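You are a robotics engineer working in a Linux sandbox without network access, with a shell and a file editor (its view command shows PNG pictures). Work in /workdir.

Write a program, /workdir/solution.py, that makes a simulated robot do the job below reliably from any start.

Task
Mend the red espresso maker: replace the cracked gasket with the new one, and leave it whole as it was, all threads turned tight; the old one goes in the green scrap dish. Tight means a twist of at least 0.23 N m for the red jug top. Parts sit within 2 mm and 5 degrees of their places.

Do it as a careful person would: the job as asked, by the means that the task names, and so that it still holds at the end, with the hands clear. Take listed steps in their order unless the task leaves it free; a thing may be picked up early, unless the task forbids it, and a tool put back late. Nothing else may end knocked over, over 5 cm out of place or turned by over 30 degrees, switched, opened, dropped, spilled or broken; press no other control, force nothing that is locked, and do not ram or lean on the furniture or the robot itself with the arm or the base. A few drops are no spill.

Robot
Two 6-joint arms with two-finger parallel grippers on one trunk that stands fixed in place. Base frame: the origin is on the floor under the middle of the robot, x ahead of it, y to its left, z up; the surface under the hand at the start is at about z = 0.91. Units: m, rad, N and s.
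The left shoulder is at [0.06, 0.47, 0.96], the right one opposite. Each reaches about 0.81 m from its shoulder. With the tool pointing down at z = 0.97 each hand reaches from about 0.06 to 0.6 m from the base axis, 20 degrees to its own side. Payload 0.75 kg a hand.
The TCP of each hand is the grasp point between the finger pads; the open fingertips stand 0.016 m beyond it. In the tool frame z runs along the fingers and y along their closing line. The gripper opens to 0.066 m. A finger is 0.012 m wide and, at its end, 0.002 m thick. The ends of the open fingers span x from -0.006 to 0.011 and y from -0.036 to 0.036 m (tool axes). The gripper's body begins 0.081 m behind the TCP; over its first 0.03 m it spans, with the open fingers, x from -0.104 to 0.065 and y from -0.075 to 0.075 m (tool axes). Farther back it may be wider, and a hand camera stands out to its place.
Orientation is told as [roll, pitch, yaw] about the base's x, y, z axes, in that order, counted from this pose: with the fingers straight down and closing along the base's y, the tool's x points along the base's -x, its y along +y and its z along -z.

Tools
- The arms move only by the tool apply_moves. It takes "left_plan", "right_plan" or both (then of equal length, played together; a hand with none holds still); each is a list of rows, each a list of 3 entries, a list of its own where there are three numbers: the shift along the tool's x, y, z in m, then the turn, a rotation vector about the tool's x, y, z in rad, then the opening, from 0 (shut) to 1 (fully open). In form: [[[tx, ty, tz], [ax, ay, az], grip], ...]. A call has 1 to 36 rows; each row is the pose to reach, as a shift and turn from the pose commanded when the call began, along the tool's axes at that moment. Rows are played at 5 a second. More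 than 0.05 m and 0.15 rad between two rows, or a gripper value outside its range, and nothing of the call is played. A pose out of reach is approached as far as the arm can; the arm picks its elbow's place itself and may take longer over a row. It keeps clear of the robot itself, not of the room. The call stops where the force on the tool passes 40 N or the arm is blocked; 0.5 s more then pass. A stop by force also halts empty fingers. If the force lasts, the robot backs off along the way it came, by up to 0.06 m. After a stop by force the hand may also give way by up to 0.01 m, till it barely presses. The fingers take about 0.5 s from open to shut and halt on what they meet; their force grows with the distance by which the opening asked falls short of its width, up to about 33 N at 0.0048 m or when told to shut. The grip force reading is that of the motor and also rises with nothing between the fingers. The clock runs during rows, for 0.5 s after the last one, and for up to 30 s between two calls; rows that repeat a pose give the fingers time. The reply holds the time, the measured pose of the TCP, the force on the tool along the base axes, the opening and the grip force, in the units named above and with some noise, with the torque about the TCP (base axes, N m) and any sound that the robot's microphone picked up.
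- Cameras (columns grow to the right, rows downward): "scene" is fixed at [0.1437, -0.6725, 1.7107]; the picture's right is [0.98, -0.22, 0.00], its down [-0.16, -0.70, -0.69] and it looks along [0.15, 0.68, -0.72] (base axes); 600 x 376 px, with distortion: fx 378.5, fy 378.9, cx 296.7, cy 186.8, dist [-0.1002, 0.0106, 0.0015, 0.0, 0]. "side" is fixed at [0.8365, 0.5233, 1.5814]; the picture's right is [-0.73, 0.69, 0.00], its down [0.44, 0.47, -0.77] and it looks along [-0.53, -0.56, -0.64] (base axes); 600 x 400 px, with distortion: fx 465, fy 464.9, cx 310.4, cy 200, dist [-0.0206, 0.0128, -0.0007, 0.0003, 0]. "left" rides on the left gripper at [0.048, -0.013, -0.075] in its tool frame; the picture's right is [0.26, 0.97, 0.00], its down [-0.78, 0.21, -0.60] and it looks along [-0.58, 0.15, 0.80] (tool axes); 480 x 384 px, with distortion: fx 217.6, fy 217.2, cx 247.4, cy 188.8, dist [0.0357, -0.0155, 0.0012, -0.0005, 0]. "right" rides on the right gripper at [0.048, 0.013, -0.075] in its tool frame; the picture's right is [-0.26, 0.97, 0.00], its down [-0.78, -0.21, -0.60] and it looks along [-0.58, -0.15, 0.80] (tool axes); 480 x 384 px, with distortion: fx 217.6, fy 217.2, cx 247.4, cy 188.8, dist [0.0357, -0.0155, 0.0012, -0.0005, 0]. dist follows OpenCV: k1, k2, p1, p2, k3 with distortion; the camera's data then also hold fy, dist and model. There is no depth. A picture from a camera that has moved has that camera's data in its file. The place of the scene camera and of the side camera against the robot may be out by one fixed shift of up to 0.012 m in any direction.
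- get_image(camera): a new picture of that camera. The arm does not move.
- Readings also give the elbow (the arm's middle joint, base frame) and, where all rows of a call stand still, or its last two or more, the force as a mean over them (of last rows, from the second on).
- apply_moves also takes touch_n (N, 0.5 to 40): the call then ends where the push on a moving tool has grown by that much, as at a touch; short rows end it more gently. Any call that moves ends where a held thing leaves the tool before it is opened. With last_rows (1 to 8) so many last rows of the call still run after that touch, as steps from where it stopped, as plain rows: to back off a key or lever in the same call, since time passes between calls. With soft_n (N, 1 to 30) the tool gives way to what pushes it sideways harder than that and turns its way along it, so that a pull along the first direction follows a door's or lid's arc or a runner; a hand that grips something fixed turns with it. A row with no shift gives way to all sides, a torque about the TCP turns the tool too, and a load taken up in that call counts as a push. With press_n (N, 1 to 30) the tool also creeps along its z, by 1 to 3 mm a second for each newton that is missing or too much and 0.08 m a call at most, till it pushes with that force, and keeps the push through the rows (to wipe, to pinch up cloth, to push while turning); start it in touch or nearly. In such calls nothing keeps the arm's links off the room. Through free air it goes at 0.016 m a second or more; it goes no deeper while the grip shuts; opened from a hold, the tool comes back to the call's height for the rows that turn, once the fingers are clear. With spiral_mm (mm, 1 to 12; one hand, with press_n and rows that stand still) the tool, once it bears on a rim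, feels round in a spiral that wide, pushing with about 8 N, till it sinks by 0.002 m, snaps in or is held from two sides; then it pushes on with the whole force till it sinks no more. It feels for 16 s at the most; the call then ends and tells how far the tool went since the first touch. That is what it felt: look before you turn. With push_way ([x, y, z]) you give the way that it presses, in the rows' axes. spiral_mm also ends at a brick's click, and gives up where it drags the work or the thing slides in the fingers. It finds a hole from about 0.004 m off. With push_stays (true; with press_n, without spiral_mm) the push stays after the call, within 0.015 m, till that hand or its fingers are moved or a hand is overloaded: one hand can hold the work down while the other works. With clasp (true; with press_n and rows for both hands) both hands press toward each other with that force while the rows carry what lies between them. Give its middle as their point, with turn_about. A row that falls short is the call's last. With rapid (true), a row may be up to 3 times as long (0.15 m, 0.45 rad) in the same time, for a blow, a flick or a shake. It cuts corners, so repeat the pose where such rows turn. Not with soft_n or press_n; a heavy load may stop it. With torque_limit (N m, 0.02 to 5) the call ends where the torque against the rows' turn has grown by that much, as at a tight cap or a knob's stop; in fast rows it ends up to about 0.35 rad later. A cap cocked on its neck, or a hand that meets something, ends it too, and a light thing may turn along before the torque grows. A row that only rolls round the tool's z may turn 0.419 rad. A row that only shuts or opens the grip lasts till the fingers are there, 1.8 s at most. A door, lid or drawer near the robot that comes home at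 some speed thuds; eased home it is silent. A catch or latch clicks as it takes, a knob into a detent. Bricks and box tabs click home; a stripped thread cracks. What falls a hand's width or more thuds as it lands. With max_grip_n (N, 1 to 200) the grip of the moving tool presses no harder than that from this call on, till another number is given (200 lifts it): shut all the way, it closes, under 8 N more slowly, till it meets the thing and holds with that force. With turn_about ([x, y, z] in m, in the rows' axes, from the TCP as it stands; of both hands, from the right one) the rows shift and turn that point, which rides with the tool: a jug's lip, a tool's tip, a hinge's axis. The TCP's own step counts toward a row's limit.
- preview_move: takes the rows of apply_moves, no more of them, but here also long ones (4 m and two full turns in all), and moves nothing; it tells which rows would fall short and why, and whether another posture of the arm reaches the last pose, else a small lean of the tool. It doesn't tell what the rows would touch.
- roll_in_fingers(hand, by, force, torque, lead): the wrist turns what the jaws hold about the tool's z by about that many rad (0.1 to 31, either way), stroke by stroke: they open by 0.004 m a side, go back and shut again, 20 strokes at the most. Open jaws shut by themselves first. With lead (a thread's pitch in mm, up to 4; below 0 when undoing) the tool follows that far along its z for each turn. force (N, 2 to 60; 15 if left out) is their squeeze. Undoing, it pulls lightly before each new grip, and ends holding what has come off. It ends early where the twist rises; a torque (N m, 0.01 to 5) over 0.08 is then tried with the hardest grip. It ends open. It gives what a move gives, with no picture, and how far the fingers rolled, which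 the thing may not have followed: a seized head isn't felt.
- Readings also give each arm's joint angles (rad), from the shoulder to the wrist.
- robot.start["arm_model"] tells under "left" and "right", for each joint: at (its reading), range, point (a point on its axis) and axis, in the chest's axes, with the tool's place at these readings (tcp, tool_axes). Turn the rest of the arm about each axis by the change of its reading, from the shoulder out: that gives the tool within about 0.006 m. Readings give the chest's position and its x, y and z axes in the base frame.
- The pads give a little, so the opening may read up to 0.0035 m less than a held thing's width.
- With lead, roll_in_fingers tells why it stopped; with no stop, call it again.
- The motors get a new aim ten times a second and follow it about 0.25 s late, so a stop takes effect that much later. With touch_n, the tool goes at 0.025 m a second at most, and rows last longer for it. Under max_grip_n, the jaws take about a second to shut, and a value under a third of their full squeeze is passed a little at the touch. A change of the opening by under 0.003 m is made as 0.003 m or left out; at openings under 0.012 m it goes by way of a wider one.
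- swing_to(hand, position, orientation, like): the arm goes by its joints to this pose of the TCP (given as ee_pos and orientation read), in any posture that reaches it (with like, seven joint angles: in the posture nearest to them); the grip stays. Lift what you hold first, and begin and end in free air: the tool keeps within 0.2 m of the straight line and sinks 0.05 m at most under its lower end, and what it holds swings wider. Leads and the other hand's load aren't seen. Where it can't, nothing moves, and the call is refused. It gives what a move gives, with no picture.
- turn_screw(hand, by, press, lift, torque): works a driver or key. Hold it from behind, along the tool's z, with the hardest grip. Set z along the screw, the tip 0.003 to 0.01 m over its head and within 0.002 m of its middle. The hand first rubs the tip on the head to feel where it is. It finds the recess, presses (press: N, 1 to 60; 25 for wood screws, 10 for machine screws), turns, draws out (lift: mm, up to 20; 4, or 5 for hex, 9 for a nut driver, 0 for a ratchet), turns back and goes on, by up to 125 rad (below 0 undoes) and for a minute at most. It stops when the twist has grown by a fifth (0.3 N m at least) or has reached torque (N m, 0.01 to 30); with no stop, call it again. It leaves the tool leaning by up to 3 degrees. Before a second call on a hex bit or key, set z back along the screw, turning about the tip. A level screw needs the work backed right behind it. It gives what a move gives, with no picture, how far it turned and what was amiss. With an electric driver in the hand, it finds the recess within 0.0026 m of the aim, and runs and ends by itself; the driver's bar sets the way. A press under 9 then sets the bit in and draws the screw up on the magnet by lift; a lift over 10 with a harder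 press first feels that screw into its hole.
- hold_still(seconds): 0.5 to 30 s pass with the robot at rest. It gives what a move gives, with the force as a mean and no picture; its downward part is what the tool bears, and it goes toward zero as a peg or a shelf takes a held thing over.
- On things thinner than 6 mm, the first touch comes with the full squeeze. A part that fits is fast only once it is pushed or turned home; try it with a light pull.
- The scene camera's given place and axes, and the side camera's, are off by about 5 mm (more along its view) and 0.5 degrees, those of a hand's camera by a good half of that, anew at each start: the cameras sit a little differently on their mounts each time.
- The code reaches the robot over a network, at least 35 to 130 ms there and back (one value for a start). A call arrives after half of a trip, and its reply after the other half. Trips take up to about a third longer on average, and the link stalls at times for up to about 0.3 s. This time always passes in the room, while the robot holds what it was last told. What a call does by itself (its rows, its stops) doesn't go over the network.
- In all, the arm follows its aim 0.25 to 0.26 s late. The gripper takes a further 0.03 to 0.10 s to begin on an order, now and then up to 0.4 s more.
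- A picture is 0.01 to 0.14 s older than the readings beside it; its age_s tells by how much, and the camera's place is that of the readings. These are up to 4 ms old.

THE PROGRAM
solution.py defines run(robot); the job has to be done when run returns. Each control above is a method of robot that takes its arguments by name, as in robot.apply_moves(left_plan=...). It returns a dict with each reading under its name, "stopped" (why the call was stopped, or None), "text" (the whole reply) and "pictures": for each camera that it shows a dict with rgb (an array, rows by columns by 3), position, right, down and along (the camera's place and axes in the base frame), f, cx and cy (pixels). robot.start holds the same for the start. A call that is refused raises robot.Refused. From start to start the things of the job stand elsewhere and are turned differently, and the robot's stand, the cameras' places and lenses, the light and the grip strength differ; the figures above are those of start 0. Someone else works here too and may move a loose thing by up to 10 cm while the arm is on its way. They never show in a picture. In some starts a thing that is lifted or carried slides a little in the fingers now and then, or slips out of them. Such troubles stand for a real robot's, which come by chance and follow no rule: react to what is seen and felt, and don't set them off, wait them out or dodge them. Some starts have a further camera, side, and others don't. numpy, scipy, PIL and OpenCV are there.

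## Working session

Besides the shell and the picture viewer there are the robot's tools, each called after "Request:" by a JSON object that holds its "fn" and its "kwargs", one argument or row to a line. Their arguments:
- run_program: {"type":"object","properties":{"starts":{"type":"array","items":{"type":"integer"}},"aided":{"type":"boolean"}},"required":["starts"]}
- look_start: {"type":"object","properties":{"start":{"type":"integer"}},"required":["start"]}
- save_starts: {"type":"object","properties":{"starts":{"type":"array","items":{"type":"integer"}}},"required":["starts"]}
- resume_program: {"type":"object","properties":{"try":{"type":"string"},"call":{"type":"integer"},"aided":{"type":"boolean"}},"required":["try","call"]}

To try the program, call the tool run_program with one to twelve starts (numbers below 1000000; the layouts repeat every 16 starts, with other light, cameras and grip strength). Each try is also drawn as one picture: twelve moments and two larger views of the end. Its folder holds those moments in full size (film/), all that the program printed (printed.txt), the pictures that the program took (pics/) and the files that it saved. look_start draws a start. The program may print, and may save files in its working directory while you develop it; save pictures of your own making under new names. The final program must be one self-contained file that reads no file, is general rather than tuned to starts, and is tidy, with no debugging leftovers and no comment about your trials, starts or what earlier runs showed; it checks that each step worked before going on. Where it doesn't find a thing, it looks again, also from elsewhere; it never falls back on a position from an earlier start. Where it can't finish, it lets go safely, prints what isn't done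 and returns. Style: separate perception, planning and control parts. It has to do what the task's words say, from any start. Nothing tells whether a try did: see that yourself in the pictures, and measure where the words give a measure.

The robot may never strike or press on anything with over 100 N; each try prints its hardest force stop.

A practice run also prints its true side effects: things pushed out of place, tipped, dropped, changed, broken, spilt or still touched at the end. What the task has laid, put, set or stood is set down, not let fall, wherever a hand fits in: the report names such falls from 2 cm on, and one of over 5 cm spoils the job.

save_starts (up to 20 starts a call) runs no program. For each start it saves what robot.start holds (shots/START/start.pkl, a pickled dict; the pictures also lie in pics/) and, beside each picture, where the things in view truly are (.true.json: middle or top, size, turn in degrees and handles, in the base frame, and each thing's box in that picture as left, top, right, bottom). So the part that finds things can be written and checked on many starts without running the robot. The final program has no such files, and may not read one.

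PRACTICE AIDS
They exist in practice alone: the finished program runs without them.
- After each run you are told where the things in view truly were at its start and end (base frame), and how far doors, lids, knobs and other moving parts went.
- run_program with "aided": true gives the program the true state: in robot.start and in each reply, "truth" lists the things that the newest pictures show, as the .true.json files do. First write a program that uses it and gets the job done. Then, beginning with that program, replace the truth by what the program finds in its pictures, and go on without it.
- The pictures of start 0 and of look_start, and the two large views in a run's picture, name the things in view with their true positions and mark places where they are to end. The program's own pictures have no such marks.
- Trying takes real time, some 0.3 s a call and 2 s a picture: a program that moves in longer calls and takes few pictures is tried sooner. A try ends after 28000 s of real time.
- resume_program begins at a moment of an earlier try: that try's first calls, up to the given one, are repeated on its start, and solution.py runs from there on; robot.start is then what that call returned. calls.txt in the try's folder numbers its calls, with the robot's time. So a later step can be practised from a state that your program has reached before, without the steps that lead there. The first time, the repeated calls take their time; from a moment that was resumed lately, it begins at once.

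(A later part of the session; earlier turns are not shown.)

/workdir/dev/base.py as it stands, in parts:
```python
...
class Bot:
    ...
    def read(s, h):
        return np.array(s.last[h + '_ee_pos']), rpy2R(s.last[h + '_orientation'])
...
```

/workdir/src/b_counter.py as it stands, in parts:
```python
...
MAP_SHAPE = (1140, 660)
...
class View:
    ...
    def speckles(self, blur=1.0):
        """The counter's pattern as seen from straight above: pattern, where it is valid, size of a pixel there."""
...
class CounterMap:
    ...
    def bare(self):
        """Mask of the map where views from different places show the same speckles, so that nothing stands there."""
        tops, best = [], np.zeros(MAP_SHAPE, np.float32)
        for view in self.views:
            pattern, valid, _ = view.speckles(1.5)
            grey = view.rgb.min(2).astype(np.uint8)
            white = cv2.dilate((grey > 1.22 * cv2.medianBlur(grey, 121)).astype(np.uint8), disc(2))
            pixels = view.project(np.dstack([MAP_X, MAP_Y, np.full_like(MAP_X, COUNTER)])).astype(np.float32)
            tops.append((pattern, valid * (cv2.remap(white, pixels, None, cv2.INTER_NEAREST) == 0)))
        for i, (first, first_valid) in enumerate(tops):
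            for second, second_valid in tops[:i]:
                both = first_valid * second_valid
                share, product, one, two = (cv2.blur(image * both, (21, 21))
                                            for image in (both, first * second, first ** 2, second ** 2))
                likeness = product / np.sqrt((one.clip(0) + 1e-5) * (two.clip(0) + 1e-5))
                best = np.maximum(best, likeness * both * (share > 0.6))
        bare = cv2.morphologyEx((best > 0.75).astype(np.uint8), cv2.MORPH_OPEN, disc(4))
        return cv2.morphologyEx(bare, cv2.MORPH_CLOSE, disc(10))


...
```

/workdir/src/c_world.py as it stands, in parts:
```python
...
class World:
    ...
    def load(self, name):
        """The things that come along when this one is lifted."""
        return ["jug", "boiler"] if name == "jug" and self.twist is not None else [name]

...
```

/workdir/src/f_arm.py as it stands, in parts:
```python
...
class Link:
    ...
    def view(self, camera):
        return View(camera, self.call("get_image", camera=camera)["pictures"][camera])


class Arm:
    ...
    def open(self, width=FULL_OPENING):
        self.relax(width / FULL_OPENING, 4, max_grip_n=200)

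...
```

```bash
cd /workdir; cat src/f_arm.py dev/hook.py dev/common.py dev/pl.py dev/sv.py dev/views.py dev/lib.py dev/show.sh
```

```text
# ----------------------------------------------------------------------------
# Control: one arm
# ----------------------------------------------------------------------------

class Link:
    """The robot, with its latest readings."""

    def __init__(self, robot):
        self.robot = robot
        self.readings = robot.start

    def call(self, name, **arguments):
        try:
            reply = getattr(self.robot, name)(**arguments)
        except self.robot.Refused as refusal:
            raise Trouble(f"{name} was refused: {refusal}")
        if "left_ee_pos" in reply:
            self.readings = reply
        return reply

    def view(self, camera):
        return View(camera, self.call("get_image", camera=camera)["pictures"][camera])


class Arm:
    """Moves a hand to true poses. The joints' zero errors are learned from located pictures, and the friction's
    dead band is made up for in the commands."""

    def __init__(self, link, hand, counter):
        self.link, self.hand, self.counter = link, hand, counter
        start = link.robot.start
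        self.chain = Chain(start, hand)
        self.nominal_mount = self.chain.tool.inverse() @ View(hand, start["pictures"][hand]).told
        self.mount = self.nominal_mount
        self.forget()
        self.command = self.read_q()
        self.grip = min(1.0, self.opening / FULL_OPENING)
        self.stickiness = np.full((2, 6), 0.85)

    # What is known about the arm

    def reading(self, name):
        return self.link.readings[f"{self.hand}_{name}"]

    @property
    def opening(self):
        return float(self.reading("opening"))

    def read_q(self):
        """The joint angles, whose readings come in coarse steps, refined by the reading of the tool's pose."""
        q = np.array(self.reading("joint angles"))[JOINTS]
        pose, jacobian = self.chain.jacobian(q)
        miss = pose.step_to(Pose(self.reading("ee_pos"), tool_axes(*self.reading("orientation"))))
        noise = np.diag(np.repeat([0.2, 2.5], 3) ** 2)
        return q + jacobian.T @ np.linalg.solve(jacobian @ jacobian.T + noise, miss)

    @property
    def balls(self):
        return hand_balls(self.pose, self.opening)

    def forget(self):
        self.errors = np.zeros(9)
        self.doubt = np.diag(np.r_[0.02, 0.02, 0.03, 0.06, 0.04, 0.04, 0.008, 0.008, 0.004] ** 2)
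        self.learned_at = None

    def pose_at(self, q):
        return self.chain.pose(q + self.errors[:6]).shifted(self.errors[6:])

    @property
    def pose(self):
        return self.pose_at(self.read_q())

    def q_for(self, goal, near=None):
        near = self.read_q() if near is None else near
        q, miss = self.chain.solve(goal.shifted(-self.errors[6:]), near + self.errors[:6])
        return q - self.errors[:6], miss

    def learn(self, view):
        """Kalman step on the joints' zero errors and the arm's place in the map."""
        if self.learned_at is not None:
            moved = np.minimum(np.abs(view.q - self.learned_at), 0.3) + 0.01
            self.doubt = self.doubt + np.diag(np.r_[moved * 0.02 ** 2, [moved.max() * 0.001 ** 2] * 3])
        self.learned_at = view.q
        seen = view.pose @ self.mount.inverse()
        before = self.errors
        for _ in range(2):
            jacobian = np.c_[self.chain.jacobian(view.q + self.errors[:6])[1], np.eye(6)[:, :3]]
            miss = self.pose_at(view.q).step_to(seen) + jacobian @ (self.errors - before)
            noise = np.diag(np.repeat([0.0002, 0.001], 3) ** 2)
            gain = self.doubt @ jacobian.T @ np.linalg.inv(jacobian @ self.doubt @ jacobian.T + noise)
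            self.errors = before + gain @ miss
        self.doubt = (np.eye(9) - gain @ jacobian) @ self.doubt

    def look(self):
        """A picture from this hand, located on the counter if that can be done."""
        view = self.link.view(self.hand)
        view.q, view.opening, view.mount = self.read_q(), self.opening, self.mount
        view.pose = self.pose @ self.mount
        if self.counter.locate(view, wide=self.learned_at is None):
            self.learn(view)
        return view

    # Moves

    def sag_and_band(self, q):
        lever = self.chain.load(q)
        sag = lever * [0, 0.07, 0.027, 0, 0, 0]
        band = np.array([0.003, 0.004, 0.004, 0.004, 0.005, 0.005]) + np.abs(lever) * [0, 0.055, 0.025, 0, 0, 0]
        return sag, band

    def _rows(self, commands, grip):
        base = self.chain.pose(self.command).inverse()
        steps = [base @ self.chain.pose(q) for q in commands]
        return [[step.p.tolist(), turn_of(step.R).tolist(), float(grip)] for step in steps]

    def play(self, commands, grip=None, **options):
        """Sends joint commands as rows; tells why the call was stopped, if it was."""
        self.grip = self.grip if grip is None else grip
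        for first in range(0, len(commands), 36):
            part = commands[first:first + 36]
            reply = self.link.call("apply_moves", **{f"{self.hand}_plan": self._rows(part, self.grip)}, **options)
            self.command = part[-1]
            if reply["stopped"]:
                self.swing(self.read_q())
                return reply["stopped"]
        return None

    def _spaced(self, commands, stride=0.04, twist=0.12):
        """The commands with more put between them where a row would be too long."""
        spaced, last = [], self.command
        for q in commands:
            step = self.chain.pose(last).step_to(self.chain.pose(q))
            count = max(1, math.ceil(max(norm(step[:3]) / stride, norm(step[3:]) / twist, np.abs(q - last).max() / 0.3)))
            spaced += [last + (q - last) * k / count for k in range(1, count + 1)]
            last = q
        return spaced

    def _led(self, path):
        """Commands that bring the joints along a path in spite of sag and friction."""
        commands, at = [], self.read_q()
        for q in path:
            sag, band = self.sag_and_band(q)
            commands.append(q - sag + band * np.clip((q - at) / 0.003, -1, 1))
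            at = np.where(np.abs(q - at) > 0.003, q, at)
        return commands

    def line(self, goal, stride=0.025, twist=0.1):
        """Joint path along a straight line to a pose."""
        here, q, path = self.pose, self.read_q(), []
        step = here.step_to(goal)
        count = max(1, math.ceil(max(norm(step[:3]) / stride, norm(step[3:]) / twist)))
        for k in range(1, count + 1):
            q, miss = self.q_for(here.nudged(step * k / count), q)
            if miss > 0.002:
                raise Trouble(f"the {self.hand} arm does not reach")
            path.append(q)
        return path

    def move(self, goal, stride=0.025, twist=0.1, grip=None, **options):
        commands = self._spaced(self._led(self.line(goal, stride, twist)))
        return self.play(commands + commands[-1:], grip, **options)

    def swing(self, q):
        """Goes by the joints to these angles; this also fixes the commanded pose anew."""
        self._swing(self._led([q])[0])

    def _swing(self, command):
        pose = self.chain.pose(command)
        orientation = Rotation.from_matrix(pose.R @ TOOL_DOWN).as_euler("xyz")
        self.link.call("swing_to", hand=self.hand, position=pose.p.tolist(), orientation=orientation.tolist(),
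                       like=np.insert(command, 2, 0.0).tolist())
        self.command = command

    def relax(self, grip=None, rows=1, press=0.0, **options):
        """Commands the place where the arm is, so that it neither creeps nor pushes, or only presses down."""
        q = self.read_q()
        command = q - self.sag_and_band(q)[0] + self.chain.give(q, press)
        return self.play(self._spaced([command]) + [command] * (rows - 1), grip, **options)

    def shut(self, force=200):
        self.relax(0.0, 4 if force > 30 else 8, max_grip_n=force)
        return self.opening

    def open(self, width=FULL_OPENING):
        self.relax(width / FULL_OPENING, 4, max_grip_n=200)

    def miss(self, goal):
        """The step from the tool to a goal, along and about the goal's own axes."""
        return (self.pose.step_to(goal).reshape(2, 3) @ goal.R).ravel()

    def settle(self, goal, slack, tries=20):
        """Fine positioning in free air, till the miss is within the slack on each of the tool's axes."""
        for attempt in range(tries):
            q, miss = self.read_q(), self.miss(goal) / slack
            if np.abs(miss).max() < 1:
                if attempt:
                    return True
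                self.relax()
                continue
            effect = np.kron(np.eye(2), goal.R.T) @ self.chain.jacobian(q + self.errors[:6])[1] / slack[:, None]
            step = best_joint_step(effect, miss)
            way, driven = np.sign(step), np.flatnonzero(step)
            sag, band = self.sag_and_band(q)
            edges = (way > 0).astype(int), np.arange(6)
            rest = q + step - sag
            drive = self._spaced([rest + way * band * self.stickiness[edges]])
            if self.play(drive + drive[-1:] * 3 + [rest]):
                return False
            short = (q + step - self.read_q()) * way + 0.002 * (np.abs(self.read_q() - q) < 0.3 * np.abs(step))
            self.stickiness[edges] = np.clip(self.stickiness[edges] + 0.3 * np.isin(range(6), driven) * short / band, 0.4, 1.6)
        return False



import pickle, time, glob
np.set_printoptions(suppress=True, linewidth=200, precision=4)
class Logged:
    def __init__(s, robot, resume=None):
        s.r = robot; s.start = robot.start; s.Refused = robot.Refused; s.log = []; s.old = []
        if resume:
            s.start, log = pickle.load(open(sorted(glob.glob('/workdir/runs/%s*' % resume[0]))[0] + '/log.pkl', 'rb'))
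            s.old = log[:resume[1]]
        s.truth = s.start.get('truth')
    @property
    def replaying(s): return len(s.log) < len(s.old)
    def __getattr__(s, name):
        def f(**k):
            if s.replaying:
                n, k0, r = s.old[len(s.log)]
                assert n == name and k0.get('camera') == k.get('camera'), ('replay differs', len(s.log), n, name)
                if len(s.log) == len(s.old) - 1: print('=== RESUMED')
            else:
                r = getattr(s.r, name)(**k)
            s.log.append((name, k, r))
            if r.get('truth'): s.truth = r['truth']
            return r
        return f
    def dump(s, extra=None):
        pickle.dump((s.start, s.log), open('log.pkl', 'wb'))
        if extra is not None: pickle.dump(extra, open('extra.pkl', 'wb'))
    def tr(s, *names):
        for t in s.truth or []:
            if any(n in t['name'] for n in names or ('boiler', 'gasket', 'jug', 'funnel', 'basket', 'filter', 'plate')):
                print('      truth', t['name'], t.get('centre'), t.get('yaw'), t.get('tilt'), t.get('foot_top_z'), t.get('size'))
def fmt(step): return '%s mm %s deg' % ((step[:3] * 1000).round(1), np.degrees(step[3:]).round(2))
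def fpose(P): return '%s tilt %.1f yaw %.1f' % ((P.p * 1000).round(1), math.degrees(P.tilt), math.degrees(P.yaw))
def run(robot):
    robot = Logged(robot, globals().get("RESUME")); seen = []
    try: explore(robot, seen)
    finally: robot.dump([(v.camera, v.pose.p, v.pose.R, v.located) for v in seen])

def rep(arm, tag, goal=None):
    q = arm.read_q()
    print(tag, arm.hand, 'n', len(arm.link.robot.log), 't', arm.link.readings['clock'], 'q', q.round(2), 'dq', ((q - arm.command) * 1000).round(0), '' if goal is None else fmt(goal.step_to(arm.pose)), 'F', arm.reading('force'), 'T', arm.reading('torque'), 'o', arm.opening, arm.reading('grasp_force'), arm.link.readings['stopped'])

def survey(robot, seen):
    link = Link(robot); cm = CounterMap()
    arms = {h: Arm(link, h, cm) for h in HANDS}
    L, R = arms['left'], arms['right']
    scene = View('scene', robot.start['pictures']['scene']); cm.add(scene); seen.append(scene)
    jug = spot_jug(scene); print('jug', fpose(jug))
    views = {h: [] for h in HANDS}
    for arm, places in ((L, [(0.33, 0.38, 1.15, -0.3), (0.34, 0.20, 1.15, -0.7)]), (R, [(0.32, -0.25, 1.15, 0.7), (0.30, -0.08, 1.15, 1.0)])):
        for x, y, z, yaw in places:
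            goal = Pose([x, y, z], tool_axes(0, 0, yaw))
            arm.swing(arm.q_for(goal)[0]); rep(arm, 'swing', goal)
            v = arm.look(); seen.append(v); print('  located', v.located, v.matches, fmt(v.told.step_to(v.pose)))
            views[arm.hand].append(v)
            if v.located: cm.add(v)
        arm.mount = fit_mount(arm.nominal_mount, views[arm.hand]); print('mount', fmt(arm.nominal_mount.step_to(arm.mount)))
        for v in views[arm.hand]: v.mount = arm.mount
    cm.adjust()
    vs = [v for v in cm.views if v.camera in HANDS]
    jug, size, share = fit_edges(vs, jug, [.03, .03, 0, 0, 0, 0], jug_edges, (25, 15, 8, 4, 3), True); print('jug', fpose(jug), size, share)
    cm.rescale(jug.p, 1 / size)
    jug = handle_yaw(vs, jug); print('jug', fpose(jug))
    for arm in arms.values():
        arm.forget()
        for v in views[arm.hand]: arm.learn(v)
        print('errors', np.degrees(arm.errors[:6]).round(2), (arm.errors[6:] * 1000).round(1))
    return link, cm, L, R, jug


STIFF = np.array([125, 280, 250, 95, 90, 11.0])
def rejoin(robot, seen):
    link, cm, L, R, jug = survey(robot, seen)
    assert not robot.replaying
    link.readings = robot.r.start
    for arm in (L, R):
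        arm.grip = 0.0 if arm.reading('grasp_force') > 1.5 else min(1, arm.opening / FULL_OPENING)
        q = arm.read_q(); arm.swing(q)
    def look(arm, *names):
        before = arm.pose; v = arm.look(); seen.append(v); print('  located', v.located, v.matches, 'surprise', fmt(before.step_to(arm.pose)))
        if names: robot.tr(*names)
        return v
    return link, cm, L, R, look
exec(open('/workdir/dev/sv.py').read())
import sys, os
def world_of(s):
    f='/workdir/dev/world%d.pkl'%s
    if not os.path.exists(f):
        start,cm,truth=surv(s); w=World(); w.counter=cm
        T=truth['two-cup boiler']; w.note('jug',upright(*T['centre'][:2],0,math.radians(T['yaw']+180)))
        for n in BLOCKS: w.places[n]=find_block(cm.views,n)
        w.places['new gasket']=lying('new gasket',w.places['box'].p,0.02)
        w.chart(); pickle.dump((start,{k:(v.p,v.R) for k,v in w.places.items()},(w.room_map,w.front)),open(f,'wb'))
    start,pl,rm=pickle.load(open(f,'rb')); w=World(); w.places={k:Pose(*v) for k,v in pl.items()}; w.room_map,w.front=rm
    return w,Planner(w,{h:Chain(start,h) for h in HANDS})
def fc(c):
    if c is None: return 'NONE'
    pitch=math.asin(c.grip.R[:,0][2]) ; return '%s pitch %.2f to (%.3f,%.3f)'%(c.hand[0],pitch,*c.target.p[:2])
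if __name__=='__main__':
  ims=[]
  for s in map(int,sys.argv[1:]):
    w,P=world_of(s); home=w.places['boiler']; t=time.time(); st=P.setup(home); t1=time.time()-t
    im=cv2.cvtColor(((w.room_map>0)*60+195).astype(np.uint8),cv2.COLOR_GRAY2RGB)
    def px(p): return tuple(((np.array(p[:2])-MAP_ORIGIN)/MAP_STEP).round().astype(int).tolist())
    def dr(sol,col):
        for x,y,_,_,r in sol: cv2.circle(im,px((x,y)),round(r*1000),col,2)
    dr(w.solids(),(0,0,0))
    for b in hand_balls(holder_pose(st.boiler,st.way)): cv2.circle(im,px(b),round(b[3]*1000),(0,160,255),1)
    out=['%d %s move %.0f turn %.0f way %.0f strain %.2f %.1fs'%(s,st.worker,1000*norm(st.boiler.p-home.p),math.degrees(wrapped(st.boiler.yaw-home.yaw)),math.degrees(st.way),P._strain(st,w.solids('jug','boiler')),t1)]
    def go(name,targets,keep=False,hands=None,**k):
        t=time.time(); c=None
        for T in targets:
            for h in hands or sorted(HANDS,key=lambda h:P._distance(h,T.p)[0]):
                c=c or P.carry(h,name,T,0.001,keep,**k)
        if c:
            path=P.path(c,w.places[name]); cv2.polylines(im,[np.array([px(p.p) for p in path])],False,(255,0,255),2)
            w.note(name,c.target); dr(placed(SOLIDS[name],c.target),(255,0,0))
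            out.append('%s: %s top %.0f %.1fs'%(name,fc(c),1000*max(p.height+SOLIDS[w.load(name)[-1]][0][1] for p in path),time.time()-t))
        else: out.append(name+': NONE')
        return c
    go('jug',[st.boiler],True)
    w.note('jug',st.boiler); w.twist=None; w.places['jug']=w.seat('jug').spun(math.pi)
    go('jug',P.parking('jug',st.worker),hands=[st.worker])
    w.places['plate']=w.seat('plate'); go('plate',P.parking('plate',st.worker),hands=[st.worker])
    w.places['old gasket']=w.seat('old gasket')
    for name,T in (('old gasket',lying('old gasket',w.places['dish'].p,0.004)),('new gasket',w.seat('new gasket'))):
        if not go(name,[T],pitches=4):
            t=time.time(); c=P.relay(name,T,0.002,4); out.append('relay '+fc(c)+' %.1fs'%(time.time()-t))
            if c: w.note(name,c.target); dr(placed(SOLIDS[name],c.target),(0,200,0)); go(name,[T],pitches=4)
    go('plate',[w.seat('plate')]); go('jug',[w.seat('jug').spun(math.pi)],True)
    del w.places['plate'],w.places['new gasket']; w.twist=0; w.note('jug',st.boiler); go('jug',[home],True)
    print('\n    '.join([out[0],' | '.join(out[1:])]))
    im=cv2.resize(np.ascontiguousarray(im[100:,:450][::-1]),None,fx=0.45,fy=0.45,interpolation=cv2.INTER_AREA); cv2.putText(im,str(s),(5,20),0,0.7,(0,0,0)); ims.append(im)
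  sheet(ims,8)
exec(open('/workdir/dev/views.py').read())
def surv(s):
    start,vs,truth=pickle.load(open('/workdir/dev/surv%d.pkl'%s,'rb')); cm=CounterMap()
    for cam,rgb,f,c,d,tp,tR,p,R,o,q,m in vs:
        v=View(cam,dict(rgb=rgb,f=f[0],fy=f[1],cx=c[0],cy=c[1],dist=d,position=tp,right=tR[:,0],down=tR[:,1],along=tR[:,2]))
        v.pose=Pose(p,R); v.opening=o; v.q=q; v.mount=Pose(m['p'],m['R']); v.located=True; cm.views.append(v)
    return start,cm,truth
def topview(v):
    P=np.stack([MAP_X,MAP_Y,np.full_like(MAP_X,COUNTER)],-1); px=v.project(P).astype(np.float32)
    return cv2.remap(v.rgb,px[...,0],px[...,1],cv2.INTER_LINEAR)
exec(open('/workdir/dev/lib.py').read())
def load(run):
    d = sorted(glob.glob('/workdir/runs/%s*' % run))[-1]
    start, log = pickle.load(open(d + '/log.pkl', 'rb'))
    extra = pickle.load(open(d + '/extra.pkl', 'rb'))
    pics = [('scene', start['pictures']['scene'], start, start.get('truth'))]
    last = start
    for n, k, r in log:
        if n == 'get_image': pics.append((k['camera'], r['pictures'][k['camera']], last, r.get('truth')))
        elif 'left_ee_pos' in r: last = r
    views = []
    for (cam, pic, rd, tr), e in zip(pics, extra):
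        v = View(cam, pic); v.pose = Pose(e[1], e[2]); v.located = e[3]; v.truth = tr; v.readings = rd
        if cam in HANDS: v.opening = rd[cam + '_opening']
        views.append(v)
    return views
def draw(v, sets, scale=3, crop=None, gamma=0.7):
    im = (255 * (v.rgb / 255.) ** gamma).astype(np.uint8)
    im = cv2.resize(im, None, fx=scale, fy=scale, interpolation=cv2.INTER_CUBIC)
    for pts, col in sets:
        for u in v.project(np.asarray(pts).reshape(-1, 3)):
            if abs(u).max() < 5000: cv2.circle(im, tuple(((u + 0.5) * scale - 0.5).round().astype(int).tolist()), 1, col, -1)
    if crop is not None:
        c = ((v.project(crop[0]) + 0.5) * scale).astype(int); h = crop[1]
        im = cv2.copyMakeBorder(im, 2 * h, 2 * h, 2 * h, 2 * h, cv2.BORDER_CONSTANT)[c[1] + h:c[1] + 3 * h, c[0] + h:c[0] + 3 * h]
    return im
def sheet(ims, cols, out='/workdir/pics/m.png'):
    h = max(i.shape[0] for i in ims); w = max(i.shape[1] for i in ims)
    M = np.zeros((h * ((len(ims) + cols - 1) // cols), w * cols, 3), np.uint8)
    for k, i in enumerate(ims): M[k // cols * h:k // cols * h + i.shape[0], k % cols * w:k % cols * w + i.shape[1]] = i
    cv2.imwrite(out, M[..., ::-1])
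import glob
for f in sorted(glob.glob('/workdir/src/*.py')) + ['/workdir/dev/hook.py']:
    exec(compile(open(f).read(), f, 'exec'))
#!/bin/bash
# show.sh RUN [from-pattern]
d=$(ls -d /workdir/runs/$1* | tail -1)
sed -n "/${2:-.}/,\$p" $d/printed.txt | grep -v '^  located True' | cut -c1-${3:-230} | sed 's/ \[0.9[0-9]*, [0-9.]*\] \[0.*//'
```

```bash
cd /workdir; cat dev/e18.py dev/e19.py dev/e20.py dev/e22.py dev/e23.py dev/crank.py
```

```text
RESUME = ('012', 8)
TIP = np.array([0.0045, 0, 0.0166])
def explore(robot, seen):
    link, cm, L, R, look = rejoin(robot, seen)
    pot = upright(0.3806, 0.127); az = bearing(pot.p - L.chain.shoulder)
    Rt = tool_axes(0, 0.115, az); print('corners', (Rt @ np.array([[0.00937, 0, 0.01717], [-0.00052, 0, 0.01604]]).T)[2])
    def at(c, h, Rt=Rt, tip=TIP): return Pose(np.r_[c[:2], COUNTER + h] - Rt @ tip, Rt)
    def wall(ring, depth): return Pose(ring.p - UP * depth + Rt[:, 1] * -0.0255 - Rt @ TIP, Rt)
    def settle(goal, slack):
        n = len(robot.log); ok = L.settle(goal, slack, 12); print('settle', ok, len(robot.log) - n, fmt(L.miss(goal)))
    def ring(shade, guess, *names):
        v = look(L, *names); p = find_ring(v, shade, guess, 0.02, (0.005, 0.005, 0.004, 0.1, 0.1, 0))
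        print('ring', p and fpose(p), 'in hand', p and fpose(L.pose.inverse() @ p)); return p
    FINE = np.array([0.002, 0.0007, 0.0003, 0.01, 0.02, 0.05])
    L.move(at(pot.p, 0.075)); old = ring(brownness, upright(0.3806, 0.127, 0.0625))
    for d, f in ((0.0013, 5), (0.0013, 15), (0.0008, 5), (0.0018, 5)):
        print('== height', d, f)
        L.move(wall(old, -0.006), grip=0.016 / FULL_OPENING)
        old = ring(brownness, upright(0.3806, 0.127, 0.0625)) or old
        settle(wall(old, -0.003), FINE * 2); old = ring(brownness, upright(0.3806, 0.127, 0.0625)) or old
        goal = wall(old, d); settle(goal, FINE)
        here = L.pose
        L.relax(0, 8, max_grip_n=f); rep(L, 'shut'); p = ring(brownness, old)
        for up in (0.003, 0.012):
            why = L.move(here.shifted(UP * up), 0.003); rep(L, 'lifted %s' % (why and why[:50])); p = ring(brownness, old.shifted(UP * up), 'crack', 'funnel')
            if why: break
        else: settle(here.shifted(UP * 0.004), FINE * 2); settle(here.shifted(UP * 0.0005), FINE * [0.5, 1, 1.5, 1, 1, 1])
        L.relax(0.016 / FULL_OPENING, 4); L.move(L.pose.shifted(UP * 0.006), 0.003)
RESUME = ('012', 8)
TIP = np.array([0.0045, 0, 0.0166])
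def explore(robot, seen):
    link, cm, L, R, look = rejoin(robot, seen)
    pot = upright(0.3806, 0.127); az = bearing(pot.p - L.chain.shoulder)
    def settle(goal, slack):
        n = len(robot.log); ok = L.settle(goal, slack, 12); print('settle', ok, len(robot.log) - n, fmt(L.miss(goal)))
    def offset(q, F):
        pose, axes, points = L.chain.links(q)
        return np.cross(axes, pose.p - points)[:, 2] * -F / STIFF
    FINE = np.array([0.0005, 0.0005, 0.001, 0.004, 0.004, 0.05])
    L.move(Pose(pot.p + UP * 0.11, tool_axes(0, 0, az))); v = look(L); plate = find_plate(v, upright(0.3806, 0.127, 0.064), 0.02); print('plate', fpose(plate))
    L.move(Pose(pot.p + UP * 0.16, tool_axes(0, 0, az)))
    jug = upright(0.333, 0.329, -0.049); az2 = bearing(jug.p - L.chain.shoulder); rel = 2.5
    Rt = tool_axes(0, 0, az2 + rel)
    L.move(Pose(jug.p + UP * 0.2, tool_axes(0, 0, az2))); v = look(L)
    jug, size, share = fit_edges([v], jug, [.01, .01, 0.0, 0, 0, 0], jug_edges, (25, 15, 8, 4, 3)); jug = handle_yaw([v], jug); print('jug', fpose(jug), share)
    L.move(Pose(jug.p + UP * 0.185, Rt)); v = look(L)
    jug, size, share = fit_edges([v], jug, [.01, .01, 0.0, 0, 0, 0], jug_edges, (8, 4, 3)); print('jug', fpose(jug), share)
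    goal = Pose(jug.p + UP * KNOB_HEIGHT - Rt @ [0.001, 0, 0.007], Rt)
    L.move(goal, 0.01, grip=0.5); settle(goal, FINE * 2)
    L.relax(0.0, 4, max_grip_n=200); rep(L, 'shut', goal); v = look(L, 'jug')
    j, size, share = fit_edges([v], jug, [.01, .01, 0.0, 0, 0, 0], jug_edges, (8, 4, 3)); print('jug', fpose(j), share)
    held = L.pose.inverse() @ j; print('held', fpose(held))
    L.move(L.pose.shifted(UP * 0.078), 0.015); rep(L, 'lifted'); v = look(L, 'jug')
    j, size, share = fit_edges([v], L.pose @ held, [.003, .003, 0.003, 0, 0, 0], jug_edges, (8, 4, 3)); print('held', fpose(L.pose.inverse() @ j), share)
    yaw = j.yaw + az - az2
    def over(h): return upright(*plate.p[:2], h, yaw) @ held.inverse()
    L.move(over(0.028)); rep(L, 'over', L.goal); v = look(L); settle(over(0.022), FINE); 
    def watch():
        v = look(L); w = look(R, 'jug', 'boiler', 'plate', 'crack'); g = L.pose @ held; print('expected', fpose(g))
        j, size, share = fit_edges([v, w], g, [.003, .003, 0.003, 0.03, 0.03, 0], jug_edges, (8, 4, 3)); print('seen    ', fpose(j), share)
    watch()
    for h in (0.018, 0.014, 0.010, 0.006, 0.002):
        L.move(over(h), 0.002); rep(L, 'down %s' % h, L.goal); watch()
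    print('CALLS', len(robot.log))
    sgn = np.sign(L.chain.links(L.read_q())[1][5][2])
    q = L.read_q(); base = q - L.sag_and_band(q)[0]
    L.play([base + offset(q, 10)] * 2); rep(L, 'press'); watch()
    for k in range(6):
        c = L.command.copy()
        L.play([c + [0, 0, 0, 0, 0, -sgn * 0.85 * (i + 1) / 6] + offset(q, 1.0) * (i + 1) / 6 for i in range(6)]); rep(L, 'roll'); watch()
RESUME = ('012', 8)
TIP = np.array([0.0045, 0, 0.0166])
def explore(robot, seen):
    link, cm, L, R, look = rejoin(robot, seen)
    pot = upright(0.379, 0.128); az = bearing(pot.p - L.chain.shoulder)
    def settle(goal, slack, arm=L):
        n = len(robot.log); ok = arm.settle(goal, slack, 12); print('settle', ok, len(robot.log) - n, fmt(arm.miss(goal)))
    def offset(q, F):
        pose, axes, points = L.chain.links(q)
        return np.cross(axes, pose.p - points)[:, 2] * -F / STIFF
    FINE = np.array([0.001, 0.001, 0.001, 0.008, 0.008, 0.05])
    sgn = np.sign(L.chain.links(L.read_q())[1][5][2])
    L.relax(0.5, 3); L.move(L.pose.shifted(UP * 0.03))
    Rt = tool_axes(0, 0, az + 2.7)
    L.play([L.command + [0, 0, 0, 0, 0, 5.2 * (i + 1) / 18] for i in range(18)])
    L.move(Pose(pot.p + UP * 0.19, Rt)); v = look(L)
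    jug, size, share = fit_edges([v], pot.shifted(UP * 0.003), [.01, .01, 0.0, 0, 0, 0], jug_edges, (15, 8, 4, 3)); print('jug', fpose(handle_yaw([v], jug)), share)
    goal = Pose(jug.p + UP * KNOB_HEIGHT - Rt @ [0.001, 0, 0.007], Rt)
    L.move(goal, 0.01, grip=0.5); settle(goal, FINE); L.relax(0.0, 4)
    q = L.read_q(); base = q - L.sag_and_band(q)[0]
    L.play([base + offset(q, 14)] * 2); rep(L, 'press')
    for k in range(18):
        c = L.command.copy(); by = 0.9 if k < 3 else 0.18
        L.play([c + [0, 0, 0, 0, 0, -sgn * by * (i + 1) / 6] + offset(q, by) * (i + 1) / 6 for i in range(6)]); rep(L, 'roll'); look(L, 'jug', 'boiler')
        t = {t['name']: t for t in robot.truth}
        if t['two-cup boiler']['yaw'] < -134: break
    L.relax(0.5, 3); L.move(L.pose.shifted(UP * 0.04)); v = look(L, 'jug', 'boiler')
    jug, size, share = fit_edges([v], pot, [.01, .01, 0.0, 0, 0, 0], jug_edges, (15, 8, 4, 3)); jug = handle_yaw([v], jug); print('jug', fpose(jug), share)
    print('CALLS', len(robot.log))
RESUME = ('012', 8)
def explore(robot, seen):
    global HOLD_HEIGHT, HOLD_DEPTH
    link, cm, L, R, look = rejoin(robot, seen)
    def settle(goal, slack, arm=L):
        n = len(robot.log); ok = arm.settle(goal, slack, 12); print('settle', ok, len(robot.log) - n, fmt(arm.miss(goal)))
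    FINE = np.array([0.0007, 0.0007, 0.001, 0.015, 0.015, 0.02])
    v = look(L); w = look(R)
    jug, size, share = fit_edges([v, w], upright(0.377, 0.131), [.01, .01, 0.0, 0, 0, 0], jug_edges, (15, 8, 4, 3)); jug = handle_yaw([v, w], jug); print('jug', fpose(jug), share)
    way = math.radians(75)
    R.move(holder_pose(jug, math.radians(41), 0.14), grip=1.0)
    q = R.chain.posture(holder_pose(jug, way, 0.11)); print(q)
    way = math.radians(41)
    R.move(holder_pose(jug, way, 0.06)); v = look(R)
    def refit(v):
        j, size, share = fit_edges([v], jug, [.003, .003, 0, 0, 0, 0], jug_edges, (6, 4, 3)); across = unit(np.cross(UP, jug.p - v.pose.p))
        k = jug.shifted(across * (across @ (j.p - jug.p))); print('  jug', fpose(j), round(share, 2), fpose(k)); return k
    jug = refit(v)
    R.move(holder_pose(jug, way, 0.04), 0.01); settle(R.goal, FINE * 2, R); jug = refit(look(R))
    R.move(holder_pose(jug, way, 0.018), 0.005); settle(R.goal, FINE, R); jug = refit(look(R))
    for depth, height in ((-0.002, 0.036), (0.0035, 0.034), (0.0035, 0.036), (0.0035, 0.038), (0.007, 0.036), (0.0035, 0.0365)):
        HOLD_HEIGHT, HOLD_DEPTH = height, depth
        R.relax(1.0, 3)
        goal = holder_pose(jug, way); R.move(goal, 0.004); settle(goal, FINE, R)
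        R.relax(0.0, 4); v = look(R); w = look(L, 'boiler'); jug = fit_edges([w], jug, [.01, .01, 0.0, 0, 0, 0], jug_edges, (8, 4, 3))[0]; print('  jug above', fpose(jug)); refit(v); tip = R.pose.outward(FINGERTIP) - jug.p
        print('HOLD', depth, height, 'tip', (tip @ heading(way) * 1000).round(1), (tip[2] * 1000).round(1), 'opening', R.opening, R.reading('grasp_force'))
    print('CALLS', len(robot.log))
    q = R.read_q(); R.play([q - R.sag_and_band(q)[0] + R.chain.give(q, 13)] * 3); v = look(R, 'jug', 'boiler'); jug = refit(v); tip = R.pose.outward(FINGERTIP) - jug.p
    print('PRESS tip', (tip @ heading(way) * 1000).round(1), (tip[2] * 1000).round(1), 'opening', R.opening)
    L.move(L.pose.shifted(UP * 0.01), grip=1.0)
    L.move(L.chain.leaned(spanner_pose(jug, -1, 0, 0.15, 0.06))); v = look(L)
    jug, size, share = fit_edges([v], jug, [.01, .01, 0, 0, 0, 0], jug_edges, (15, 8, 4, 3)); jug = handle_yaw([v], jug); print('jug', fpose(jug), size, share)
    FINE = np.array([0.0015, 0.001, 0.0015, 0.015, 0.015, 0.03])
    L.move(spanner_pose(jug, -1, 0, 0.15, 0.022), 0.01); settle(L.goal, FINE); look(L)
    L.move(spanner_pose(jug, -1, 0, 0.15), 0.005); settle(L.goal, FINE); rep(L, 'in', L.goal)
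    L.move(spanner_pose(jug, -1), twist=0.04); rep(L, 'contact', L.goal); look(L, 'jug', 'boiler')
    a = 0
    for k in range(16):
        step = 0.07
        path = [L.q_for(spanner_pose(jug, -1, a + step * s))[0] for s in (0.33, 0.66, 1)]
        a += step
        cs = L._led(path)
        L.play(cs + cs[-1:] * 2); rep(L, 'crank', spanner_pose(jug, -1, a)); print('holder opening', R.opening, R.reading('force'))
        v = look(R, 'jug', 'boiler')
        if (L.read_q() - L.command)[5] > 0.09 or R.opening < 0.055: break
def explore(robot, seen):
    link = Link(robot); cm = CounterMap()
    arms = {h: Arm(link, h, cm) for h in HANDS}
    scene = View('scene', robot.start['pictures']['scene']); cm.add(scene); seen.append(scene)
    for h, arm in arms.items(): arm.swing(arm.chain.posture(lookouts(h)[0]))
    for h, arm in arms.items():
        for goal in lookouts(h)[1:] + lookouts(h)[:1]:
            arm.swing(arm.chain.posture(goal))
            v = arm.look(); seen.append(v); print(h, 'located', v.located, v.matches, fmt(v.told.step_to(v.pose)))
            if v.located: cm.add(v)
import re,sys,glob
row=''
for l in open(glob.glob('/workdir/runs/%s*'%sys.argv[1])[0]+'/printed.txt'):
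    m=re.match(r'(roll|crank|press|contact|shut) (\w+) n (\d+) t \S+ q \[(.*?)\] dq \[(.*?)\].* F \[(.*?)\] T \[(.*?)\] o (\S+)',l)
    if m:
        if row: print(row)
        row='%-7s q6 %6s dq %s F %s Tz %s'%(m[1],m[4].split()[-1],' '.join(x.rstrip('.') for x in m[5].split()),m[6],m[7].split()[-1])
    m=re.match(r'\s+truth (two-cup boiler|red jug top) \[(.*?)\] (\S+) (\S+) \[(.*?),',l)
    if m and row and m[1][:3] not in row: row+=' | %s %s %s'%(m[1][:3],m[2] if m[1][0]=='t' else m[5],m[3])
    if l.startswith('holder op'): row+=' ho '+l.split()[2]
print(row)
```

View /workdir/start0/pics/000_scene.png

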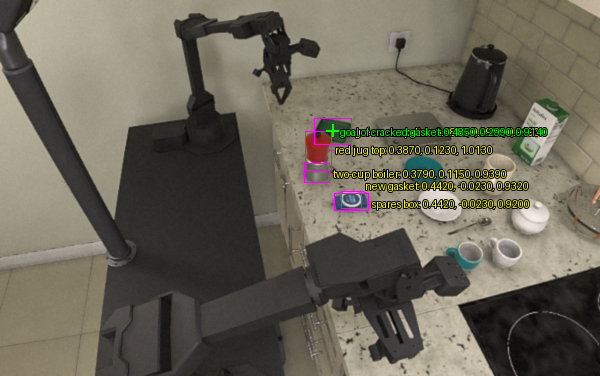

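```bash
cd /workdir; python3 - <<'E'
s=open('src/b_counter.py').read()
a=s.index("        tops, best = [], np.zeros(MAP_SHAPE, np.float32)")
b=s.index("        for i, (first, first_valid) in enumerate(tops):")
s=s[:a]+"        tops, best = [view.speckles(1.5)[:2] for view in self.views], np.zeros(MAP_SHAPE, np.float32)\n"+s[b:]
open('src/b_counter.py','w').write(s)
E
rm -f dev/world*.pkl; time python3 dev/pl.py 0 1 2 3 4 5 6 7 8 9 10 11 12 13 14 15 2>&1 | tail -40; python3 -c "
import pickle
for s in range(16): print(round(pickle.load(open('dev/world%d.pkl'%s,'rb'))[2][1],3),end=' ')"
```

```text
0 left move 0 turn 0 way 72 strain 0.35 0.0s
    jug: l pitch 0.00 to (0.379,0.115) top 12 0.0s | jug: l pitch 0.00 to (0.350,0.285) top 79 0.0s | plate: l pitch 0.12 to (0.350,0.420) top 79 0.0s | old gasket: l pitch 0.12 to (0.486,0.308) top 79 0.0s | new gasket: l pitch 0.41 to (0.379,0.115) top 79 0.0s | plate: l pitch 0.12 to (0.379,0.115) top 79 0.0s | jug: l pitch 0.00 to (0.379,0.115) top 79 0.0s | jug: l pitch 0.00 to (0.379,0.115) top 12 0.0s
1 left move 17 turn -63 way 114 strain 0.00 0.0s
    jug: l pitch 0.00 to (0.380,0.135) top 12 0.0s | jug: l pitch 0.00 to (0.335,0.255) top 79 0.0s | plate: l pitch 0.12 to (0.290,0.120) top 79 0.0s | old gasket: l pitch 0.12 to (0.435,0.401) top 79 0.0s | new gasket: l pitch 0.11 to (0.380,0.135) top 79 0.0s | plate: l pitch 0.12 to (0.380,0.135) top 79 0.0s | jug: l pitch 0.00 to (0.380,0.135) top 79 0.0s | jug: l pitch 0.00 to (0.381,0.118) top 12 0.0s
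2 left move 0 turn -42 way 54 strain 0.17 0.0s
    jug: l pitch 0.00 to (0.358,0.191) top 12 0.0s | jug: l pitch 0.00 to (0.305,0.105) top 79 0.0s | plate: l pitch 0.12 to (0.290,0.255) top 79 0.0s | old gasket: l pitch 0.12 to (0.363,0.350) top 79 0.0s | new gasket: l pitch 0.27 to (0.358,0.191) top 79 0.0s | plate: l pitch 0.12 to (0.358,0.191) top 79 0.0s | jug: l pitch 0.00 to (0.358,0.191) top 79 0.0s | jug: l pitch 0.00 to (0.358,0.191) top 12 0.0s
3 left move 27 turn -11 way 96 strain 0.30 0.1s
    jug: l pitch -0.15 to (0.425,0.165) top 12 0.0s | jug: l pitch 0.00 to (0.335,0.240) top 79 0.0s | plate: l pitch 0.12 to (0.335,0.120) top 79 0.0s | old gasket: l pitch 0.12 to (0.459,0.332) top 79 0.0s | new gasket: l pitch 0.12 to (0.425,0.165) top 79 0.0s | plate: l pitch 0.12 to (0.425,0.165) top 79 0.0s | jug: l pitch 0.00 to (0.425,0.165) top 79 0.0s | jug: l pitch -0.15 to (0.451,0.159) top 12 0.0s
4 left move 21 turn -74 way 84 strain 0.16 0.0s
    jug: l pitch 0.00 to (0.335,0.210) top 12 0.0s | jug: l pitch 0.00 to (0.320,0.105) top 79 0.0s | plate: l pitch 0.12 to (0.320,0.465) top 79 0.0s | old gasket: l pitch 0.12 to (0.393,0.353) top 79 0.0s | new gasket: l pitch 0.11 to (0.335,0.210) top 79 0.0s | plate: l pitch 0.12 to (0.335,0.210) top 79 0.0s | jug: l pitch 0.00 to (0.335,0.210) top 79 0.0s | jug: l pitch 0.00 to (0.355,0.215) top 12 0.0s
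5 right move 131 turn -136 way -18 strain 0.00 0.0s
    jug: NONE | jug: r pitch 0.00 to (0.350,-0.195) top 79 0.0s | plate: r pitch 0.11 to (0.455,-0.285) top 79 0.0s | old gasket: l pitch 0.26 to (0.459,0.182) top 79 0.0s | new gasket: r pitch 0.12 to (0.305,-0.075) top 79 0.0s | plate: r pitch 0.11 to (0.305,-0.075) top 79 0.0s | jug: r pitch 0.00 to (0.305,-0.075) top 79 0.0s | jug: NONE
6 left move 28 turn -12 way 54 strain 0.32 0.1s
    jug: l pitch 0.00 to (0.320,0.210) top 12 0.0s | jug: l pitch 0.00 to (0.470,0.315) top 79 0.0s | plate: l pitch 0.12 to (0.470,0.450) top 79 0.0s | old gasket: l pitch 0.12 to (0.342,0.380) top 79 0.0s | new gasket: l pitch 0.12 to (0.320,0.210) top 79 0.0s | plate: l pitch 0.12 to (0.320,0.210) top 79 0.0s | jug: l pitch 0.00 to (0.320,0.210) top 79 0.0s | jug: l pitch 0.00 to (0.346,0.201) top 12 0.0s
7 left move 45 turn -34 way 78 strain 0.07 0.1s
    jug: l pitch 0.00 to (0.380,0.195) top 12 0.0s | jug: l pitch 0.00 to (0.380,0.330) top 79 0.0s | plate: l pitch 0.12 to (0.350,0.105) top 79 0.0s | old gasket: l pitch 0.12 to (0.561,0.320) top 79 0.0s | new gasket: l pitch 0.41 to (0.380,0.195) top 79 0.0s | plate: l pitch 0.12 to (0.380,0.195) top 79 0.0s | jug: l pitch 0.00 to (0.380,0.195) top 79 0.0s | jug: l pitch 0.00 to (0.421,0.177) top 12 0.0s
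8 left move 0 turn -39 way 48 strain 0.04 0.0s
    jug: l pitch 0.00 to (0.347,0.155) top 12 0.0s | jug: l pitch 0.00 to (0.335,0.270) top 79 0.0s | plate: l pitch 0.12 to (0.320,0.405) top 79 0.0s | old gasket: l pitch 0.12 to (0.456,0.365) top 79 0.0s | new gasket: l pitch 0.27 to (0.347,0.155) top 79 0.0s | plate: l pitch 0.12 to (0.347,0.155) top 79 0.0s | jug: l pitch 0.00 to (0.347,0.155) top 79 0.0s | jug: l pitch 0.00 to (0.347,0.155) top 12 0.0s
9 left move 56 turn 17 way 84 strain 0.00 0.0s
    jug: l pitch 0.00 to (0.365,0.195) top 12 0.0s | jug: l pitch 0.00 to (0.380,0.315) top 79 0.0s | plate: l pitch 0.12 to (0.350,0.105) top 79 0.0s | old gasket: l pitch 0.12 to (0.522,0.389) top 79 0.0s | new gasket: NONE | relay r pitch 0.12 to (0.380,0.000) 0.0s | new gasket: l pitch 0.11 to (0.365,0.195) top 79 0.0s | plate: l pitch 0.12 to (0.365,0.195) top 79 0.0s | jug: l pitch 0.00 to (0.365,0.195) top 79 0.0s | jug: l pitch 0.00 to (0.398,0.240) top 12 0.0s
10 right move 235 turn 165 way -36 strain 0.01 0.1s
    jug: NONE | jug: r pitch 0.00 to (0.335,-0.300) top 79 0.0s | plate: r pitch 0.11 to (0.395,-0.120) top 79 0.0s | old gasket: NONE | relay r pitch 0.27 to (0.305,0.075) 0.0s | old gasket: l pitch 0.12 to (0.456,0.254) top 40 0.0s | new gasket: r pitch 0.12 to (0.305,-0.135) top 79 0.0s | plate: r pitch 0.11 to (0.305,-0.135) top 79 0.0s | jug: r pitch 0.00 to (0.305,-0.135) top 79 0.0s | jug: NONE
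11 left move 273 turn -31 way 42 strain 0.00 0.0s
    jug: l pitch 0.00 to (0.320,0.120) top 30 0.0s | jug: l pitch 0.00 to (0.425,0.120) top 79 0.0s | plate: l pitch 0.12 to (0.335,0.390) top 79 0.0s | old gasket: l pitch 0.12 to (0.372,0.251) top 79 0.0s | new gasket: l pitch 0.12 to (0.320,0.120) top 91 0.0s | plate: l pitch 0.12 to (0.320,0.120) top 79 0.0s | jug: l pitch 0.00 to (0.320,0.120) top 79 0.0s | jug: l pitch 0.00 to (0.363,0.390) top 30 0.0s
12 right move 25 turn -95 way -30 strain 0.00 0.0s
    jug: r pitch 0.00 to (0.380,-0.150) top 12 0.0s | jug: r pitch 0.00 to (0.425,-0.270) top 79 0.0s | plate: r pitch 0.12 to (0.305,-0.210) top 79 0.0s | old gasket: NONE | relay r pitch 0.12 to (0.290,0.045) 0.0s | old gasket: l pitch 0.12 to (0.459,0.296) top 30 0.0s | new gasket: r pitch 0.12 to (0.380,-0.150) top 79 0.0s | plate: r pitch 0.12 to (0.380,-0.150) top 79 0.0s | jug: r pitch 0.00 to (0.380,-0.150) top 79 0.0s | jug: r pitch 0.00 to (0.404,-0.144) top 12 0.0s
13 left move 0 turn -52 way 42 strain 0.44 0.0s
    jug: l pitch 0.00 to (0.325,0.117) top 12 0.0s | jug: l pitch 0.00 to (0.320,0.225) top 79 0.0s | plate: l pitch 0.12 to (0.335,0.360) top 79 0.0s | old gasket: l pitch 0.12 to (0.462,0.239) top 79 0.0s | new gasket: NONE | relay r pitch 0.12 to (0.305,0.000) 0.0s | new gasket: l pitch 0.12 to (0.325,0.117) top 79 0.0s | plate: l pitch 0.12 to (0.325,0.117) top 79 0.0s | jug: l pitch 0.00 to (0.325,0.117) top 79 0.0s | jug: l pitch 0.00 to (0.325,0.117) top 12 0.0s
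14 left move 119 turn -65 way 48 strain 0.00 0.1s
    jug: l pitch -0.15 to (0.305,0.165) top 40 0.0s | jug: l pitch 0.00 to (0.320,0.285) top 79 0.0s | plate: l pitch 0.12 to (0.380,0.105) top 79 0.0s | old gasket: l pitch 0.12 to (0.504,0.404) top 79 0.0s | new gasket: l pitch 0.27 to (0.305,0.165) top 79 0.0s | plate: l pitch 0.12 to (0.305,0.165) top 79 0.0s | jug: l pitch 0.00 to (0.305,0.165) top 79 0.0s | jug: l pitch -0.15 to (0.406,0.102) top 40 0.0s
15 left move 0 turn 0 way 78 strain 0.00 0.0s
    jug: l pitch 0.00 to (0.383,0.142) top 12 0.0s | jug: l pitch 0.00 to (0.320,0.225) top 79 0.0s | plate: l pitch 0.12 to (0.305,0.090) top 79 0.0s | old gasket: l pitch 0.12 to (0.450,0.284) top 79 0.0s | new gasket: NONE | relay r pitch 0.12 to (0.320,-0.015) 0.0s | new gasket: l pitch 0.11 to (0.383,0.142) top 79 0.0s | plate: l pitch 0.12 to (0.383,0.142) top 79 0.0s | jug: l pitch 0.00 to (0.383,0.142) top 79 0.0s | jug: l pitch 0.00 to (0.383,0.142) top 12 0.0s
0.296 0.246 0.245 0.248 0.252 0.245 0.25 0.297 0.252 0.297 0.246 0.253 0.248 0.249 0.248 0.253 
real	0m45.332s
user	0m43.992s
sys	0m2.612s
```

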